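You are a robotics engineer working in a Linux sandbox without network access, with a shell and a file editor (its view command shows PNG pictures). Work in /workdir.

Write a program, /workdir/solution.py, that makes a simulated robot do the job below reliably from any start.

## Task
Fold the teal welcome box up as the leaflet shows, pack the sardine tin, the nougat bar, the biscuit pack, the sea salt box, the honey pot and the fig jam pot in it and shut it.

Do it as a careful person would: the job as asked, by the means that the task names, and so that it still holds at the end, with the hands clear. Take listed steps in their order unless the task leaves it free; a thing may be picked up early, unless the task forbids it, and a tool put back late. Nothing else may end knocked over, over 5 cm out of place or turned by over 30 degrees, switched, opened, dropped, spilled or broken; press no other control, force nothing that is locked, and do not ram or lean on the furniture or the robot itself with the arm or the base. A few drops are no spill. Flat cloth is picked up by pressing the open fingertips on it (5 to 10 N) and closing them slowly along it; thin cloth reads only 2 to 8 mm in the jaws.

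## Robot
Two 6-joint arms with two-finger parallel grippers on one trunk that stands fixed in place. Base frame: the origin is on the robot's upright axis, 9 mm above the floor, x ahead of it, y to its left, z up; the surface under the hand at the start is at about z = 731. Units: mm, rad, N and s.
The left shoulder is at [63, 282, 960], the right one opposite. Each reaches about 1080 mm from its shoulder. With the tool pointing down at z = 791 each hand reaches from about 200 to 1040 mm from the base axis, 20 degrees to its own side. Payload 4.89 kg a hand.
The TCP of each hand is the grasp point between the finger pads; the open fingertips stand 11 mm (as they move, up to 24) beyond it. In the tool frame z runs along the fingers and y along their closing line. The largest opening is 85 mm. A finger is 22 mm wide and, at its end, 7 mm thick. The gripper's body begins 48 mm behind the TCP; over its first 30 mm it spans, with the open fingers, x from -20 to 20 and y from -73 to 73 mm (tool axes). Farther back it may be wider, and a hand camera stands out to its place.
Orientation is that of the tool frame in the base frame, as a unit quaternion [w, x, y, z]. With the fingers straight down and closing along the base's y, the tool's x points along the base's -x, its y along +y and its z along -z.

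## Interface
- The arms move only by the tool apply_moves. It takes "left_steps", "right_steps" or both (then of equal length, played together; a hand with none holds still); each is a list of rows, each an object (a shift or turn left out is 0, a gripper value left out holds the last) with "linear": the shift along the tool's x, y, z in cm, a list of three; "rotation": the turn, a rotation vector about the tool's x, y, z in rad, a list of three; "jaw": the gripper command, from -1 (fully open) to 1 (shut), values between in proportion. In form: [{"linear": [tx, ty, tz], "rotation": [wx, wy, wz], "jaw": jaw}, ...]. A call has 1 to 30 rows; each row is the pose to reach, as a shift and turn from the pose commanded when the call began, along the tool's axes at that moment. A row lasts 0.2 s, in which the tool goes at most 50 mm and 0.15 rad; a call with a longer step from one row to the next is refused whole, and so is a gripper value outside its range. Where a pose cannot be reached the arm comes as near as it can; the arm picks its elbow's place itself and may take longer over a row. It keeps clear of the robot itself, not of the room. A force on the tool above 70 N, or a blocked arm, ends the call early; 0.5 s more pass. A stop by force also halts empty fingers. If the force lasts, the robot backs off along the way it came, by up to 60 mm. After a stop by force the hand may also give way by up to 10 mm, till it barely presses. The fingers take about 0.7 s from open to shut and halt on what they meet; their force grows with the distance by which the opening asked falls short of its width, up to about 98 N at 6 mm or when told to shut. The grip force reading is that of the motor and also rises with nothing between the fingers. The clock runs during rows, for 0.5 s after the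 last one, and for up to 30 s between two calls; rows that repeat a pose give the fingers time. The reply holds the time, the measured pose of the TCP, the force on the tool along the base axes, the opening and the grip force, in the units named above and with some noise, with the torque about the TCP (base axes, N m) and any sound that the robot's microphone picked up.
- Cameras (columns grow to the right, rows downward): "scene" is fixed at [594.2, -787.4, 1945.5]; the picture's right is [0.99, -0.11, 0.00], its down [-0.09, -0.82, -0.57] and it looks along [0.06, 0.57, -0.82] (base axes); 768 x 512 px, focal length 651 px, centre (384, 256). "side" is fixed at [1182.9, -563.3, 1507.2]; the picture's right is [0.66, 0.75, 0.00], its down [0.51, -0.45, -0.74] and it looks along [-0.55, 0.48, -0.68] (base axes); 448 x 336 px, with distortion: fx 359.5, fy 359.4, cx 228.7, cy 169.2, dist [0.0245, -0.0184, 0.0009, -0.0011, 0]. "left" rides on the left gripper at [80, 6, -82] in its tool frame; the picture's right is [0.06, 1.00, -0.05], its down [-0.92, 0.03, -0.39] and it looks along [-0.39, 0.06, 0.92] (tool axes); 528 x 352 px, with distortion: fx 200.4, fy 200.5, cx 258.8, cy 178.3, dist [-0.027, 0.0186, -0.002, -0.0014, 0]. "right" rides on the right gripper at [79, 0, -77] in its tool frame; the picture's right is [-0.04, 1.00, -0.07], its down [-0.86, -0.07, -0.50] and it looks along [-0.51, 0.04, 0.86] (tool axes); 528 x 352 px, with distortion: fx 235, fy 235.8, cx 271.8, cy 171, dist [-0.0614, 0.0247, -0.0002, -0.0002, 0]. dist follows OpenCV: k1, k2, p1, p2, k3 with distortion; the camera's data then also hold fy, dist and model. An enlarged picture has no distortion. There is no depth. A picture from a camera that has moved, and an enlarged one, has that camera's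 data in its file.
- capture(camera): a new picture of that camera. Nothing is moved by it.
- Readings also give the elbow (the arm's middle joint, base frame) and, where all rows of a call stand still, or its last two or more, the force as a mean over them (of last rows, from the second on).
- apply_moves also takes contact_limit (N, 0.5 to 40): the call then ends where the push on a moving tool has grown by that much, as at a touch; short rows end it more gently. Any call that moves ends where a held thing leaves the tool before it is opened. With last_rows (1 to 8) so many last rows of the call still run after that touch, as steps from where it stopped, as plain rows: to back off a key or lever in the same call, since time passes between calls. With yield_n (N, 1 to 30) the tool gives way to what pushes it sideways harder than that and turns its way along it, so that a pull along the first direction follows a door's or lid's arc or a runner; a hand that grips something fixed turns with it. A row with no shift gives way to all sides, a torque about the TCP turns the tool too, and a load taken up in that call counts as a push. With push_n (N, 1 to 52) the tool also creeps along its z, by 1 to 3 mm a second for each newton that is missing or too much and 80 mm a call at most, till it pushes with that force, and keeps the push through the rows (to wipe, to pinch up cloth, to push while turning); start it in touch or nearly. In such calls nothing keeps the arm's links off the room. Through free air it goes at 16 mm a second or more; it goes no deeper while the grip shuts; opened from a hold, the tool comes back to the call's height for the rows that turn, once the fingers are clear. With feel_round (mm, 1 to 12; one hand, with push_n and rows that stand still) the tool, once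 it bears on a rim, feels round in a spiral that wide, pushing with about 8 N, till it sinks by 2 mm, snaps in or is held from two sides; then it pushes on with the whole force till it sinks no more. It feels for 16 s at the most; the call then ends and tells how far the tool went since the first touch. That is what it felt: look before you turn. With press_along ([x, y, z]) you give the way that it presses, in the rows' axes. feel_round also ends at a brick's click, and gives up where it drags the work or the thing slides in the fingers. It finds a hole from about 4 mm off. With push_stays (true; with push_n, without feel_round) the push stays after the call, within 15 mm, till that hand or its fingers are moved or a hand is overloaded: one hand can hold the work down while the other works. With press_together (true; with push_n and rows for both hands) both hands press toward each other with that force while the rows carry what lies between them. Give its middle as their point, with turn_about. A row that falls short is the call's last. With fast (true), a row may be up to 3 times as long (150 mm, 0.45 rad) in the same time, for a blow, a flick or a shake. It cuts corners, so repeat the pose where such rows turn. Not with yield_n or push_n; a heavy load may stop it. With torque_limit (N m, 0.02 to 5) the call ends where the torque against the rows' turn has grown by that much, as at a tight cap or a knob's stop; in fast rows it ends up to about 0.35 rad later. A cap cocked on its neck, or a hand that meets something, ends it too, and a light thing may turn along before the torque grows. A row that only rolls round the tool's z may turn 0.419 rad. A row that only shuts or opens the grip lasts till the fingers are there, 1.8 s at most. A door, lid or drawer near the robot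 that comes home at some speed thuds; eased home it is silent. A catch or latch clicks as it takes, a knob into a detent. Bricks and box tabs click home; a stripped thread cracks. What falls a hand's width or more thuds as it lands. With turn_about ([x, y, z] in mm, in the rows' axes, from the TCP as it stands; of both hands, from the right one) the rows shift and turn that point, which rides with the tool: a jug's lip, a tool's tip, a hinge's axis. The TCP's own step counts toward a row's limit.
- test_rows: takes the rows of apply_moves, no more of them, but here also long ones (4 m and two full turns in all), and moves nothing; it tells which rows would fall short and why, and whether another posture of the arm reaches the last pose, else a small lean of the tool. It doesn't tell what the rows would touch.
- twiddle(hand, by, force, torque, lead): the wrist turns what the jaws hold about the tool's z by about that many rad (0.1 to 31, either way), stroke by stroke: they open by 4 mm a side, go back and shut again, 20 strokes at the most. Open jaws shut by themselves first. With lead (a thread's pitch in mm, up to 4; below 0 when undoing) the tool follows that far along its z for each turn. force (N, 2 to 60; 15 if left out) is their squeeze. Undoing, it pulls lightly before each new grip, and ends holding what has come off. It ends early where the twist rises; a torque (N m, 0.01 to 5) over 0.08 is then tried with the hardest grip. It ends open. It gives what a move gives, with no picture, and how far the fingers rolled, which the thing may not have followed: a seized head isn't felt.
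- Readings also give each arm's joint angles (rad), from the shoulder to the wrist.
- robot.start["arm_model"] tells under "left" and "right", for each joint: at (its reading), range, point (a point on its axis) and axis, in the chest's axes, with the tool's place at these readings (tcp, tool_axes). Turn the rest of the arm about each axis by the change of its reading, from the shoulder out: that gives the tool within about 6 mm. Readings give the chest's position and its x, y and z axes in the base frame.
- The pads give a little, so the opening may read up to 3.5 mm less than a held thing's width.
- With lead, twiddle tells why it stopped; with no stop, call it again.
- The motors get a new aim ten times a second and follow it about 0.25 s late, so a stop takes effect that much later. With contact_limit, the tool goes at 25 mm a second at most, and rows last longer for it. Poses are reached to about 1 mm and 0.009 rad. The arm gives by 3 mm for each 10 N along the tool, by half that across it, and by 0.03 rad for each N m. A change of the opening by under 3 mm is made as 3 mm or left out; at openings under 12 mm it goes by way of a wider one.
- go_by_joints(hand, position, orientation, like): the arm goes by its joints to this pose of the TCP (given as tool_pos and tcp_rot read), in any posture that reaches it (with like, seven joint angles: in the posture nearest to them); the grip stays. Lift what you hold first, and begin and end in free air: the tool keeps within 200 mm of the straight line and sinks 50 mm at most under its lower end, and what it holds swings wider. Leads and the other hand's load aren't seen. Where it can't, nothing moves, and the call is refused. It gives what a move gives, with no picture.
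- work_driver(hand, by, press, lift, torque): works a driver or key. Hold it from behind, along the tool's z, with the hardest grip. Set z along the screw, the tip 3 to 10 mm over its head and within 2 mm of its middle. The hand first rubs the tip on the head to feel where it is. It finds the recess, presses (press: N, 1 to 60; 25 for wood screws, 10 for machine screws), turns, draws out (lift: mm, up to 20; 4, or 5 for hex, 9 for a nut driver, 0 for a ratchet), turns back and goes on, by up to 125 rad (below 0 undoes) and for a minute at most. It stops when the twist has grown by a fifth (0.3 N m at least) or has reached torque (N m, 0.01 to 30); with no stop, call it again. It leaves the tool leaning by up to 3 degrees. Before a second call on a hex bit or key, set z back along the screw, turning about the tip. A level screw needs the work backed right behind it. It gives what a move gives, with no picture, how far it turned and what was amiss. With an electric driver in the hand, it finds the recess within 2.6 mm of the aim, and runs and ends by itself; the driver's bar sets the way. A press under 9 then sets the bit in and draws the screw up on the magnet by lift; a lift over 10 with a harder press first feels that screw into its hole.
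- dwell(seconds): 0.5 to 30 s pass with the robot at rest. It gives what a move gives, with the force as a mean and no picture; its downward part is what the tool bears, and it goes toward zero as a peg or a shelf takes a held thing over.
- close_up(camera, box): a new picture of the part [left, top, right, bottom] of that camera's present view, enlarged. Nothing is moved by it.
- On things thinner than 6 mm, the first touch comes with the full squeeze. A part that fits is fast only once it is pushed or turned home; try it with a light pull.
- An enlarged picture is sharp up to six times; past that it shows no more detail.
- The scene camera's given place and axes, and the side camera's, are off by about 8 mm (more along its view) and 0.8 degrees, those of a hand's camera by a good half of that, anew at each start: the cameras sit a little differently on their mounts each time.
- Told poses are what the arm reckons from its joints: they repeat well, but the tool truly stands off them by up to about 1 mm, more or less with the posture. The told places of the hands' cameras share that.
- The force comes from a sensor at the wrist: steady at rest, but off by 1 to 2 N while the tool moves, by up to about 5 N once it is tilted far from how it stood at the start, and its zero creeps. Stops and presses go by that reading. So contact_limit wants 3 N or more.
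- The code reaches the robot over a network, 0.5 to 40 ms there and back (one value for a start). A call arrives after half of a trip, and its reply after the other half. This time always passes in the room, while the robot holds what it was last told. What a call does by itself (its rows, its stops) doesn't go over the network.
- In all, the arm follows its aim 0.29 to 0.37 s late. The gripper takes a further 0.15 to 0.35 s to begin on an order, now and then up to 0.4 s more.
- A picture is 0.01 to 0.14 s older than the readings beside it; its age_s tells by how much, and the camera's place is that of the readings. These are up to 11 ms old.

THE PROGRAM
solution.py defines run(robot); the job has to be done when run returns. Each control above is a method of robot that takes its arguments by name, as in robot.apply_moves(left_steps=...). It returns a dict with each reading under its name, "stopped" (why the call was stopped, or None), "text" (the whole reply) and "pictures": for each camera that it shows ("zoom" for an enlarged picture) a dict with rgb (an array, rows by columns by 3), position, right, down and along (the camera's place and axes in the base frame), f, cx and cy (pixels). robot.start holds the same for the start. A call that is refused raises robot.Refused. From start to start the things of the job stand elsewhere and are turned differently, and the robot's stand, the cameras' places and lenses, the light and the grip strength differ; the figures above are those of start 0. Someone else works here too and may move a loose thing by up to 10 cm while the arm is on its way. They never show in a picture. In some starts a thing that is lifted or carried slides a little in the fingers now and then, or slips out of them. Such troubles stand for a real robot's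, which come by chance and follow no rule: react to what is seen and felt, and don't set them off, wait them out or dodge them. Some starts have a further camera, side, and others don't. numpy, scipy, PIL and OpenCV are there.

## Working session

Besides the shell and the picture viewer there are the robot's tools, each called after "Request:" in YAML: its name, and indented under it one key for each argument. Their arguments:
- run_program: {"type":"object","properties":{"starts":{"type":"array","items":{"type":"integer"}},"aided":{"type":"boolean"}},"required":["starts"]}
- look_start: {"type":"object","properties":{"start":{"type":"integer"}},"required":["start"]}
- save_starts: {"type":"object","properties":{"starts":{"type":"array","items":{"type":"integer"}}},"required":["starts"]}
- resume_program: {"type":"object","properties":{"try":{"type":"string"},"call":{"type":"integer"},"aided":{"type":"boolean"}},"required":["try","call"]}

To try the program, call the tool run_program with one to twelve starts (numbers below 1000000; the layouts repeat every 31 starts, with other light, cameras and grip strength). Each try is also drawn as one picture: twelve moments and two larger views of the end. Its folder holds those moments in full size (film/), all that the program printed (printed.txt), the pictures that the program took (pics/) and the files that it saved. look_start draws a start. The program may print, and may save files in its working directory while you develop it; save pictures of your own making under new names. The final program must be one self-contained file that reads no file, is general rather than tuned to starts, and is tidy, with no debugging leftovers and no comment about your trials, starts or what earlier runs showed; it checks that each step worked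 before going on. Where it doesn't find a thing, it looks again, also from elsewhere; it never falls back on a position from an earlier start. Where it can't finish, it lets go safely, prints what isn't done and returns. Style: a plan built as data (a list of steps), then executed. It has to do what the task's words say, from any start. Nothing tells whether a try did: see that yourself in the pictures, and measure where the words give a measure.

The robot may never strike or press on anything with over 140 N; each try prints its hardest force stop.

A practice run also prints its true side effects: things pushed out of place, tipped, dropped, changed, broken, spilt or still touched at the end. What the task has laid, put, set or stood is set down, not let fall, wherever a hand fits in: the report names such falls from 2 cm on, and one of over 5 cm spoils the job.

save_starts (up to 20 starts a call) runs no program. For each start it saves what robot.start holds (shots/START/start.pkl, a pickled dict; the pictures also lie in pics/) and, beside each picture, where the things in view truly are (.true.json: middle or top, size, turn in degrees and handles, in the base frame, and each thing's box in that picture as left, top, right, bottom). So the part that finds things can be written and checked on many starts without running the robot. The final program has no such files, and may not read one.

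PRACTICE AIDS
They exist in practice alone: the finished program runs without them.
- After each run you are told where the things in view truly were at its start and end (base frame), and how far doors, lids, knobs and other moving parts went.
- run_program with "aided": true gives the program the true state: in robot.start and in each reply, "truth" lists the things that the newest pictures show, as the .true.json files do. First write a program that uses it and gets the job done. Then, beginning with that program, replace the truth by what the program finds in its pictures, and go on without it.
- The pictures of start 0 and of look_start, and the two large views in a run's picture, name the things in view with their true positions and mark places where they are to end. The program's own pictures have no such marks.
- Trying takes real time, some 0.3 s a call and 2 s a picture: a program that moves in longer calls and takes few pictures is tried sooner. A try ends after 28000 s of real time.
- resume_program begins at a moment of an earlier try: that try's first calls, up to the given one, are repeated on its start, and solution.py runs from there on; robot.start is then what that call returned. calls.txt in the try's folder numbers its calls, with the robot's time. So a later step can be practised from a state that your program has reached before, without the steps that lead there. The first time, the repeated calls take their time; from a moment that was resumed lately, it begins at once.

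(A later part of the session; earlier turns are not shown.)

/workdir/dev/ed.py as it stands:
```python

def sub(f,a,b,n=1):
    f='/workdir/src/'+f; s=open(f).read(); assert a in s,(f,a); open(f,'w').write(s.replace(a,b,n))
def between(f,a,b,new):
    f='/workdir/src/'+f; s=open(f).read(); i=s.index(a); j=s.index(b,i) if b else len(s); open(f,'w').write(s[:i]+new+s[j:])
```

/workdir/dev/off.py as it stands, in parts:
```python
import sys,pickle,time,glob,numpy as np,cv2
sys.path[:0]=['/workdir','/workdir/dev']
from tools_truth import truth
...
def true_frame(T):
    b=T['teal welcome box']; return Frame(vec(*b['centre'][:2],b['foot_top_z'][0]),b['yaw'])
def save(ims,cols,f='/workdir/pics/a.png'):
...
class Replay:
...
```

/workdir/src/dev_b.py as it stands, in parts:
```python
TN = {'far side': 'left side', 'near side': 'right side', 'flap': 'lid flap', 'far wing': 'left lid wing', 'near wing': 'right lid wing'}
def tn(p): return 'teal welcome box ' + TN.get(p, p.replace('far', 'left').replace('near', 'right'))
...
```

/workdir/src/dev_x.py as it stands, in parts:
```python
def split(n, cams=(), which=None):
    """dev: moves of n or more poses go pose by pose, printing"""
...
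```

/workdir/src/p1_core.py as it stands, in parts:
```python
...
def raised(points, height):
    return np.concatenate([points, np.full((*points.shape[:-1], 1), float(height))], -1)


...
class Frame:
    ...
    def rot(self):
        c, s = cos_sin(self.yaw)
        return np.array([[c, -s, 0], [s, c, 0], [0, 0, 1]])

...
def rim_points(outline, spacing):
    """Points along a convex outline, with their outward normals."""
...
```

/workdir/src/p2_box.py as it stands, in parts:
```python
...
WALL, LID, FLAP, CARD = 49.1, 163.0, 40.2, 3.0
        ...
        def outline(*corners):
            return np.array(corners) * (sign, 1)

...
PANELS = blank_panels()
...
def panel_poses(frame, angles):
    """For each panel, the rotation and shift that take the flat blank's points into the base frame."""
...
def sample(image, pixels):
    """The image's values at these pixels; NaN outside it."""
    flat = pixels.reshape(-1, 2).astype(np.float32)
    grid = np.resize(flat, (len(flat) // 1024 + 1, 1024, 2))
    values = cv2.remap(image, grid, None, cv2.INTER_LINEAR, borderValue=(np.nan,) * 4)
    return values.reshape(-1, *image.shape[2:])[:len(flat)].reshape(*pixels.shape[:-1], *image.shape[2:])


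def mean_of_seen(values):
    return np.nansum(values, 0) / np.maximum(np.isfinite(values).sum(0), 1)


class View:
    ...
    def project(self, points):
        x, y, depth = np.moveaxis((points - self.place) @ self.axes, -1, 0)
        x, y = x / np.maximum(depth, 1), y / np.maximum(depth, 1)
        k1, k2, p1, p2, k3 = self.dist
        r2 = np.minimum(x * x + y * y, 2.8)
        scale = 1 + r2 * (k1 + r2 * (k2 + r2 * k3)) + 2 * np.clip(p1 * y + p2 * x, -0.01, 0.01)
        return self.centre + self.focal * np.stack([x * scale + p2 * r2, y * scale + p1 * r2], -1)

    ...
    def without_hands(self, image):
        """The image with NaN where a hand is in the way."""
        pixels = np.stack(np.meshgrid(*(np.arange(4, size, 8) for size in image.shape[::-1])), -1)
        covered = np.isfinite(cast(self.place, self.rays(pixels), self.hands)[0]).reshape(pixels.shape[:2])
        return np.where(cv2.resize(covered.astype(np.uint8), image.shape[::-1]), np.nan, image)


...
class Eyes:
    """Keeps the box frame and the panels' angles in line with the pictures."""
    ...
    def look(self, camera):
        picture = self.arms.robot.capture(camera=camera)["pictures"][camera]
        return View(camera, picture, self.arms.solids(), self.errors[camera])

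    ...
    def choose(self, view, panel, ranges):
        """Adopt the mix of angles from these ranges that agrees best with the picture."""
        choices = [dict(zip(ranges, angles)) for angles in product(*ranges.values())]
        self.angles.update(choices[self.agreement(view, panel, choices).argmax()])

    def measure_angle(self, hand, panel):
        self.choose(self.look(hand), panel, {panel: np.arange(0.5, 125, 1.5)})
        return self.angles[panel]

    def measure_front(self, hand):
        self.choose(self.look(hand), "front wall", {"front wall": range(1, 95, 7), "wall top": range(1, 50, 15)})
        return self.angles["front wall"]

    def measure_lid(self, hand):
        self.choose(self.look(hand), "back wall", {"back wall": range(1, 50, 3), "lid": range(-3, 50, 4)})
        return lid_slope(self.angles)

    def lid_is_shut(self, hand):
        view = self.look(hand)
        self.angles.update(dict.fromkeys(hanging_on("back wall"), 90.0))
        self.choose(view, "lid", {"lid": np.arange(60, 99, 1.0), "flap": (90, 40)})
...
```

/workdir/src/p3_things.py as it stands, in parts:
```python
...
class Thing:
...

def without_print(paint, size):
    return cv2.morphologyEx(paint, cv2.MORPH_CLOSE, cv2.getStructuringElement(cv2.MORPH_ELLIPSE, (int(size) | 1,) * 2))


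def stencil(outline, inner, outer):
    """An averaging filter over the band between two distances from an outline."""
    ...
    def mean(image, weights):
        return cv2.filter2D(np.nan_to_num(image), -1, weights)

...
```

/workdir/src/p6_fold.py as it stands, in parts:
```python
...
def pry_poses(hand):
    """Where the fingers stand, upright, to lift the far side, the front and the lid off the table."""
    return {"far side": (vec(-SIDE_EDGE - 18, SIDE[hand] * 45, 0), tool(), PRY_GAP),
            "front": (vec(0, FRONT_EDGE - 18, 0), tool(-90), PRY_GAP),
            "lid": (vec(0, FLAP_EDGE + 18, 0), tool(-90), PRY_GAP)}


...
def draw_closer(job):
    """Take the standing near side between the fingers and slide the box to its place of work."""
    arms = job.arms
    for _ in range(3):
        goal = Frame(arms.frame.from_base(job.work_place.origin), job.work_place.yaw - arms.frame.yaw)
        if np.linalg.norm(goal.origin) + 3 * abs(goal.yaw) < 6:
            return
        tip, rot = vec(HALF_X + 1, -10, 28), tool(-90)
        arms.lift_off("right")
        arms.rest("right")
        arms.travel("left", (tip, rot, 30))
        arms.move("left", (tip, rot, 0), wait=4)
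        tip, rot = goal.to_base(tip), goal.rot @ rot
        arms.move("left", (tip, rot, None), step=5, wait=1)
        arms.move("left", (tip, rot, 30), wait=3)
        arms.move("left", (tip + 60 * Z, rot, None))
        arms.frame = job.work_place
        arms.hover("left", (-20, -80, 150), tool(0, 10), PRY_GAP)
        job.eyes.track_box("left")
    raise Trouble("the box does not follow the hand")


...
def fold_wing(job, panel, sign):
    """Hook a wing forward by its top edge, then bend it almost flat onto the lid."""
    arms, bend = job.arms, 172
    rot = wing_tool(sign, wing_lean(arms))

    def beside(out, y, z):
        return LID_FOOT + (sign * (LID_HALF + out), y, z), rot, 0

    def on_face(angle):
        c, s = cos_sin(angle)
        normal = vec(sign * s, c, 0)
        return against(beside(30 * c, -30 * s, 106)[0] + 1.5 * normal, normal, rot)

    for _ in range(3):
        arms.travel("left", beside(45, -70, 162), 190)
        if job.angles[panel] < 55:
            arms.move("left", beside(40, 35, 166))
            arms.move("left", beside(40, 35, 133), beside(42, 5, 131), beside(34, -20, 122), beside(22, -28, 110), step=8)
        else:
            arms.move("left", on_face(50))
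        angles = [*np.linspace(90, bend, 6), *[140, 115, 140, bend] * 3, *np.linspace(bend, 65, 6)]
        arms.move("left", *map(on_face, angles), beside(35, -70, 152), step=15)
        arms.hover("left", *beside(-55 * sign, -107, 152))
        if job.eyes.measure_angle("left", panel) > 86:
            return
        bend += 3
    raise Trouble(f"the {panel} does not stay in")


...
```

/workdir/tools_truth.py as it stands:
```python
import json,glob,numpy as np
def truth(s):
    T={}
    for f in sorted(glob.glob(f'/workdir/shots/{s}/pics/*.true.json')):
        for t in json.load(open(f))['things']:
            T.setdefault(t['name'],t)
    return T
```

View /workdir/pics/a.png

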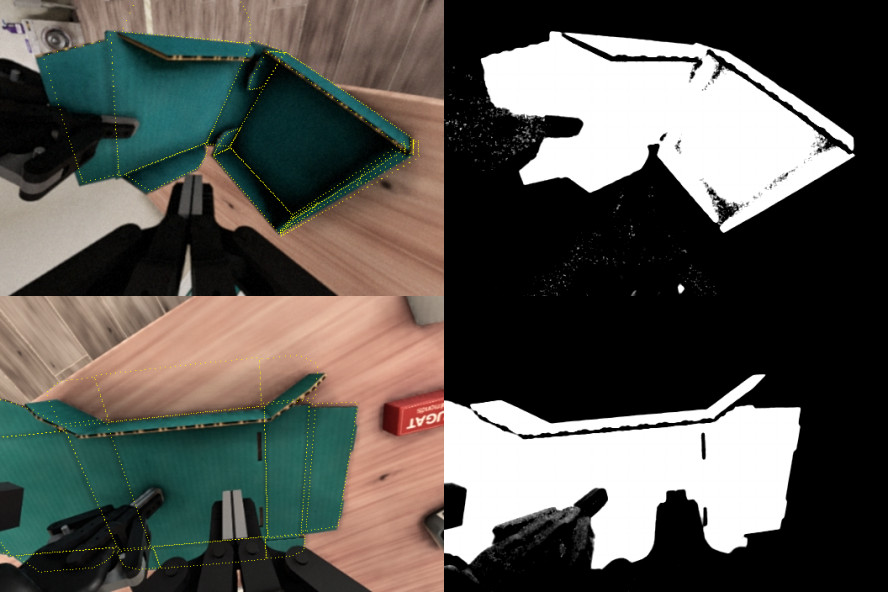

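```bash
cd /workdir && cat > /tmp/e1.py <<'EOF'
exec(open('/workdir/dev/ed.py').read())
F='p2_box.py'
between(F,'''    def measure_angle(''','''    def measure_front''','''    def measure_angle(self, hand, panel):
        """A panel's angle: by its brown cut edge where that shows against the card, else by its outline."""
        view, angles = self.look(hand), np.arange(0.5, 125, 1.5)
        flat, outward = rim_points(PANELS[panel][2], 2)
        edge = raised(flat[outward @ PANELS[panel][1][:2] > 0.99], CARD / 2)
        poses = [panel_poses(self.arms.frame, {**self.angles, panel: angle})[panel] for angle in angles]
        stripes = view.without_hands(without_print(view.teal, 13) - view.teal)
        brown = np.array([np.nan_to_num(sample(stripes, view.project(edge @ rot.T + shift))).mean() for rot, shift in poses])
        if brown.max() > 0.6:
            self.angles[panel] = angles[np.convolve(brown, np.ones(3), "same").argmax()]
        else:
            self.choose(view, panel, {panel: angles})
        return self.angles[panel]

''')
wp='''def without_print(paint, size):
    return cv2.morphologyEx(paint, cv2.MORPH_CLOSE, cv2.getStructuringElement(cv2.MORPH_ELLIPSE, (int(size) | 1,) * 2))


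'''
sub('p3_things.py',wp,'')
sub(F,'def mean_of_seen',wp+'def mean_of_seen')
sub('p6_fold.py','measure_angle("left", panel) > 86','measure_angle("left", panel) > 83')
EOF
python3 /tmp/e1.py; cat > dev/t12.py <<'EOF'
import sys; sys.path.insert(0,'/workdir/dev')
from off import *
TN = {'far side': 'left side', 'near side': 'right side', 'flap': 'lid flap', 'far wing': 'left lid wing', 'near wing': 'right lid wing'}
def tn(p): return 'teal welcome box ' + TN.get(p, p.replace('far', 'left').replace('near', 'right'))
_c=Eyes.choose
def ch(s,*a): s.fell='*'; _c(s,*a)
Eyes.choose=ch
for d in sys.argv[1:]:
    R=Replay(d); out=[]
    for i,h in enumerate(R.shots):
        if h['tag'].startswith('fold_') and h['camera']!='scene':
            p=h['tag'].split(' ',1)[1] or 'flap'; t=h['T'].get(tn(p),{}).get('now',0)
            if t<40: continue
            v=R.view(i); R.eyes.look=lambda c:v; R.eyes.fell=''; a=R.eyes.measure_angle(h['camera'],p)
            out.append('%s%+.0f%s'%(''.join(w[0] for w in p.split()),a-t,R.eyes.fell))
    print(d,*out)
EOF
python3 dev/t12.py 056_start{19,0,29,1,5,22,24} 046_start{13,0}
```

```text
056_start19 ns+2 fs+1* ffe+0 nfe+4 fbe+3 nbe+3 fw-3* fw-3* fw-3* nw+4 nw+5 nw+5 nw+6 nw+5 nw+6
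056_start0 ns+1 fs+0* ffe+6 nfe+4 fbe+2 nbe+4 fw+1* nw+3 f+67* f+1*
056_start29 ns+3 fs+1* ffe+6 nfe+4
056_start1 ns+2 fs+2* ffe+0 nfe+4 fbe+1 nbe+2 fw-3* fw-2* fw-1* nw+3 f+64* f-2*
056_start5 ns+2 fs+1* ffe+1* nfe+3 fbe+3* nbe+3* fw-4* fw-3* fw-4* nw+4 nw+4 nw+5 nw+5 nw+6 nw+4
056_start22 ns+4 ns+4 ns+5 ns+4 ns-0* ns+3* ns+1 fs+1* ffe+2 nfe+4 fbe+1 nbe+4 fw-2* fw-2* fw-2* nw+5 nw+5 nw+6 nw+5 nw+5 nw+7
056_start24 ns+2 fs+2* ffe+7 nfe+5 fbe+1 nbe+2* fw-0* fw+1* nw+2 f+65* f-1*
046_start13 ns+2 ns+2 fs+1* ffe+0 nfe+3 fbe+1 nbe+4 fw+0* fw+1* nw+2* f+66* f+1*
046_start0 ns+2 fs+2* ffe+17 nfe+2 fbe+1 nbe+4 fw+1* fw+1* nw+0 f+66* f+0*
```

```bash
cd /workdir && cat > dev/lg.sh <<'EOF'
#!/bin/bash
# lg.sh dir 'step' n [sed range]: compact move log
grep "STEP $2" -A$3 /workdir/runs/$1/full.txt | sed -E 's/stops so far.* N stopped/STOP/; s/stops so far.* N//; s/\(the readings.*//; s/ e \[[^]]*\]//; s/ (FW|WT|IW|FS|NS|FFE|NFE|FBE|NBE|farW|nearW|flap)-?[0-9]+//g; s/([0-9])\.[0-9]?([] ])/\1\2/g; s/ +/ /g; s/\[ /[/g; s/ \]/]/g; s/ t[0-9]+//' | cut -c1-130 | sed -n "${4:-1,\$}p"
EOF
chmod +x dev/lg.sh; dev/lg.sh 056_start0 "pack fig" 32; dev/lg.sh 056_start24 "make_room" 62 | awk '{print $1, $(NF), $2}' | grep -v "/[01] " | tr '\n' ';'; echo; dev/lg.sh 056_start24 "pack nougat" 68 | grep -v "/[01] *$"
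```

```text
STEP pack fig jam pot after call 375
 c376 l [27 -295 350] F [0 -0 0] w0.0/72
 c377 r [49 455 180] F [-0 0 -0] w85.1/0 BW16 lid10
 c379 r [63 453 81] F [-0 -0 0] w66.4/0 BW16 lid10
 c381 r [62 454 47] F [-0 -0 0] w66.4/0 BW16 lid10
 c382 r [62 453 27] F [-0 0 0] w66.4/0 BW16 lid10
 c383 r [61 454 26] F [-0 -0 -0] w47.3/0 BW16 lid10
 c384 r [61 454 25] F [-0 -0 -0] w45.6/0 BW16 lid10
 c385 r [61 454 25] F [-0 -0 -0] w44.8/0 BW16 lid10
 c386 r [61 454 26] F [-0 -0 -0] w43.1/0 BW16 lid10
 c387 r [61 453 26] F [-0 -0 -0] w41.7/0 BW16 lid10
 c388 r [61 453 25] F [-0 -0 -0] w40.9/0 BW16 lid10
 c389 r [61 453 25] F [-0 -0 -0] w39.5/0 BW16 lid10
 c391 r [62 453 26] F [-0 -0 -0] w39.5/4 BW16 lid10
 c392 r [62 453 26] F [-0 -0 -0] w39.5/13 BW16 lid10
 c393 r [62 453 46] F [-0 -0 -1] w39.5/13 BW16 lid10
 c394 r [3 21 83] F [0 1 0] w39.5/14 BW4 lid10
 c398 r [2 22 42] F [0 0 0] w39.5/13 stopped in row 13 (right hand): the force on the tool changed by as much as was asked; the co
 c399 r [2 21 42] F [-0 0 -0] w44.5/0
 c400 r [2 21 82] F [-0 -0 -1] w44.5/0 BW2 lid5
 c401 r [51 456 179] F [-0 -0 -0] w85.1/0 BW2
 c403 l [27 -295 350] F [0 -0 0] w0.0/72 BW2
 c403 r [336 443 349] F [-0 -0 -0] w0.0/69 BW2
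 c407 l [-2 49 180] F [0 0 0] w85.1/0 BW2 lid5
 c409 l [5 39 81] F [-0 0 0] w56.0/0 BW2 lid5
 c411 l [4 39 47] F [0 -0 1] w56.0/0 lid5
 c412 l [4 39 26] F [0 0 1] w56.0/0 lid1
 c413 l [5 38 26] F [-0 -0 0] w48.4/5
 c414 l [5 38 26] F [-0 -1 0] w47.3/6 lid3
 c415 l [5 38 26] F [-0 -1 0] w46.8/5 lid4
 c416 l [5 38 25] F [-0 -0 0] w46.5/4 BW1 lid4
 c417 l [5 38 25] F [-0 -1 0] w45.1/5 BW2 lid5
 c418 l [5 38 25] F [-0 -2 -0] w45.1/6 BW2 lid5
STEP 22 make_room;c25 w0.0/49 r;c35 w40.6/3 l;c40 w36.8/6 l;c41 w36.5/12 l;c42 w36.5/12 l;c43 w36.5/12 l;c44 w36.5/12 l;c45 w36.5/13 l;c48 w0.0/50 l;c48 w0.0/49 r;c60 w33.3/4 r;c65 w28.5/4 r;c81 w25.6/2 r;c82 w25.3/9 r;c83 w25.3/8 r;c84 w25.3/8 r;c85 w25.3/8 r;c86 c r;c89 w0.0/50 l;c89 w0.0/50 r;c22 e1,0,0 make_room;STEP 90 fold_side;
STEP pack nougat bar after call 307
 c308 l [163 -276 349] F [-0 -0 -1] w0.0/50
 c309 r [-11 417 178] F [-0 0 0] w85.1/0 BW19 lid11
 c311 r [76 388 64] F [-0 0 1] w51.2/0 BW19 lid11
 c313 r [76 387 28] F [-0 -0 1] w51.2/0 BW19 lid11
 c314 r [76 387 8] F [-0 0 1] w51.2/0 BW19 lid11
 c315 r [76 388 8] F [0 0 0] w32.3/0 BW19 lid11
 c316 r [76 388 8] F [-0 0 0] w31.4/0 BW19 lid11
 c317 r [76 388 8] F [-0 0 0] w29.1/0 BW19 lid11
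 c318 r [76 388 8] F [-0 0 0] w28.2/0 BW19 lid11
 c319 r [76 388 8] F [-0 0 0] w27.2/0 BW19 lid11
 c320 r [76 388 8] F [-0 0 0] w25.9/0 BW19 lid11
 c322 r [76 388 8] F [-0 0 0] w24.0/0 BW19 lid11
 c323 r [77 388 8] F [-0 0 0] w23.7/1 BW19 lid11
 c325 r [77 388 8] F [0 0 1] w21.1/52 BW19 lid11
 c326 r [77 388 19] F [-0 -0 0] w22.4/2 BW19 lid11 stopped in row 2 (right hand): the held thing left the tool; the commanded pose
 c327 r [77 388 17] F [-0 0 0] w22.4/2 BW19 lid11 stopped in row 3 (right hand): the force on the tool changed by as much as was a
 c328 r [77 388 18] F [-0 0 0] w27.2/0 BW19 lid11
 c329 r [77 388 58] F [0 0 0] w27.2/0 BW19 lid11
 c330 r [64 386 180] F [-0 0 0] w85.1/0 BW19 lid11
 c332 r [83 388 64] F [-0 0 0] w49.3/0 BW19 lid11
 c334 r [84 388 29] F [-0 -0 0] w49.3/0 BW19 lid11
 c335 r [84 388 8] F [-0 0 1] w49.3/0 BW19 lid11
 c336 r [84 389 8] F [0 0 0] w29.1/0 BW19 lid11
 c337 r [84 389 8] F [-0 -0 0] w28.2/0 BW19 lid11
 c338 r [84 389 8] F [-0 -0 0] w25.9/0 BW19 lid11
 c339 r [84 389 8] F [-0 0 0] w25.3/0 BW19 lid11
 c340 r [84 389 8] F [-0 0 0] w24.0/0 BW19 lid11
 c341 r [84 389 8] F [-0 0 0] w22.4/2 BW19 lid11
 c343 r [84 389 9] F [0 0 3] w21.8/2 BW19 lid11
 c344 r [84 388 8] F [-0 0 1] w21.1/4 BW19 lid11
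 c345 r [84 388 8] F [-0 0 0] w29.4/0 BW19 lid11
 c346 r [84 388 8] F [-0 0 0] w19.8/13 BW19 lid11
 c347 r [84 389 28] F [-0 -0 -0] w19.8/13 BW19 lid11
 c348 r [-23 65 66] F [-0 0 0] w19.8/13 BW19 lid11
 c352 r [-24 65 66] F [-0 0 0] w19.8/14 BW19 lid11
 c353 r [-24 65 11] F [-0 0 1] w19.8/14 BW19 lid11
 c354 r [-24 65 10] F [-0 -0 1] w24.3/0 BW19 lid11
 c355 r [-23 65 64] F [-0 0 1] w24.3/0 BW19 lid11
 c356 r [219 519 352] F [-0 -0 0] w0.0/50
 c357 l [-34 71 182] F [-0 -0 -0] w84.8/0 BW19 lid11
c307 pack nougat bar | [-36 65 4] y0 t0 e0,0,0
STEP pack biscuit pack after call 359
 c360 l [163 -278 350] F [-0 0 -0] w0.0/46
 c361 r [121 329 180] F [-0 0 1] w85.1/0 BW19 lid11
 c363 r [219 519 350] F [-1 -0 0] w0.0/50
 c364 l [129 332 64] F [-0 -0 -1] w65.9/0 BW19 lid11
 c366 l [132 333 31] F [-0 -0 -0] w65.9/0 BW19 lid11
 c367 l [132 332 11] F [-0 -0 -0] w65.9/0 BW19 lid11
 c368 l [131 333 10] F [-0 -0 -0] w44.8/0 BW19 lid11
 c369 l [131 333 10] F [-0 -0 -0] w43.5/0 BW19 lid11
 c370 l [131 333 10] F [-0 0 -0] w41.9/0 BW19 lid11
 c371 l [131 333 10] F [0 0 -0] w40.3/0 BW19 lid11
 c372 l [131 333 11] F [-0 -0 -0] w39.7/0 BW19 lid11
 c373 l [131 333 11] F [-0 0 -0] w38.1/0 BW19 lid11
 c374 l [131 333 11] F [-0 0 -1] w37.8/1 BW19 lid11
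 c375 l [131 333 11] F [-0 -0 -0] w37.1/6 BW19 lid11
 c376 l [131 333 11] F [-0 -0 -0] w36.8/11 BW19 lid11
 c377 l [131 334 31] F [-0 -0 -1] w36.8/12 BW19 lid11
 c378 l [51 -33 71] F [-0 -0 -0] w36.5/11
 c380 l [52 -33 72] F [-0 -0 -0] w36.5/12
 c381 l [51 -33 16] F [-0 0 -1] w36.5/12
c359 pack biscuit pack | [51 -35 4] y0 t0 e1,0,0
STEP pack sea salt box after call 386
```

```bash
cd /workdir; ls; wc -l src/*.py; cat build.sh; ls runs | tail -30
```

```text
build.sh
dev
full.txt
mont.py
pics
runs
shots
solution.py
src
start0
tools_truth.py
   20 src/dev_a.py
   47 src/dev_b.py
   24 src/dev_log.py
   13 src/dev_x.py
  396 src/p1_core.py
  292 src/p2_box.py
  169 src/p3_things.py
  199 src/p4_survey.py
  317 src/p5_carry.py
  438 src/p6_fold.py
   76 src/p7_plan.py
 1991 total
#!/bin/bash
cd /workdir; cat src/p[0-9]*.py $(for d in "$@"; do echo src/dev_$d.py; done) > solution.py; python3 -c "import solution" && wc -l solution.py
043_start29
044_start13
044_start19
044_start29
044_start3
045_start0
045_start13
045_start19
045_start29
046_start0
046_start13
046_start19
046_start29
047_start19
048_start19
049_start19
050_start19
051_start19
052_start19
053_start13
054_start13
055_start13
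056_start0
056_start1
056_start16
056_start19
056_start22
056_start24
056_start29
056_start5
```

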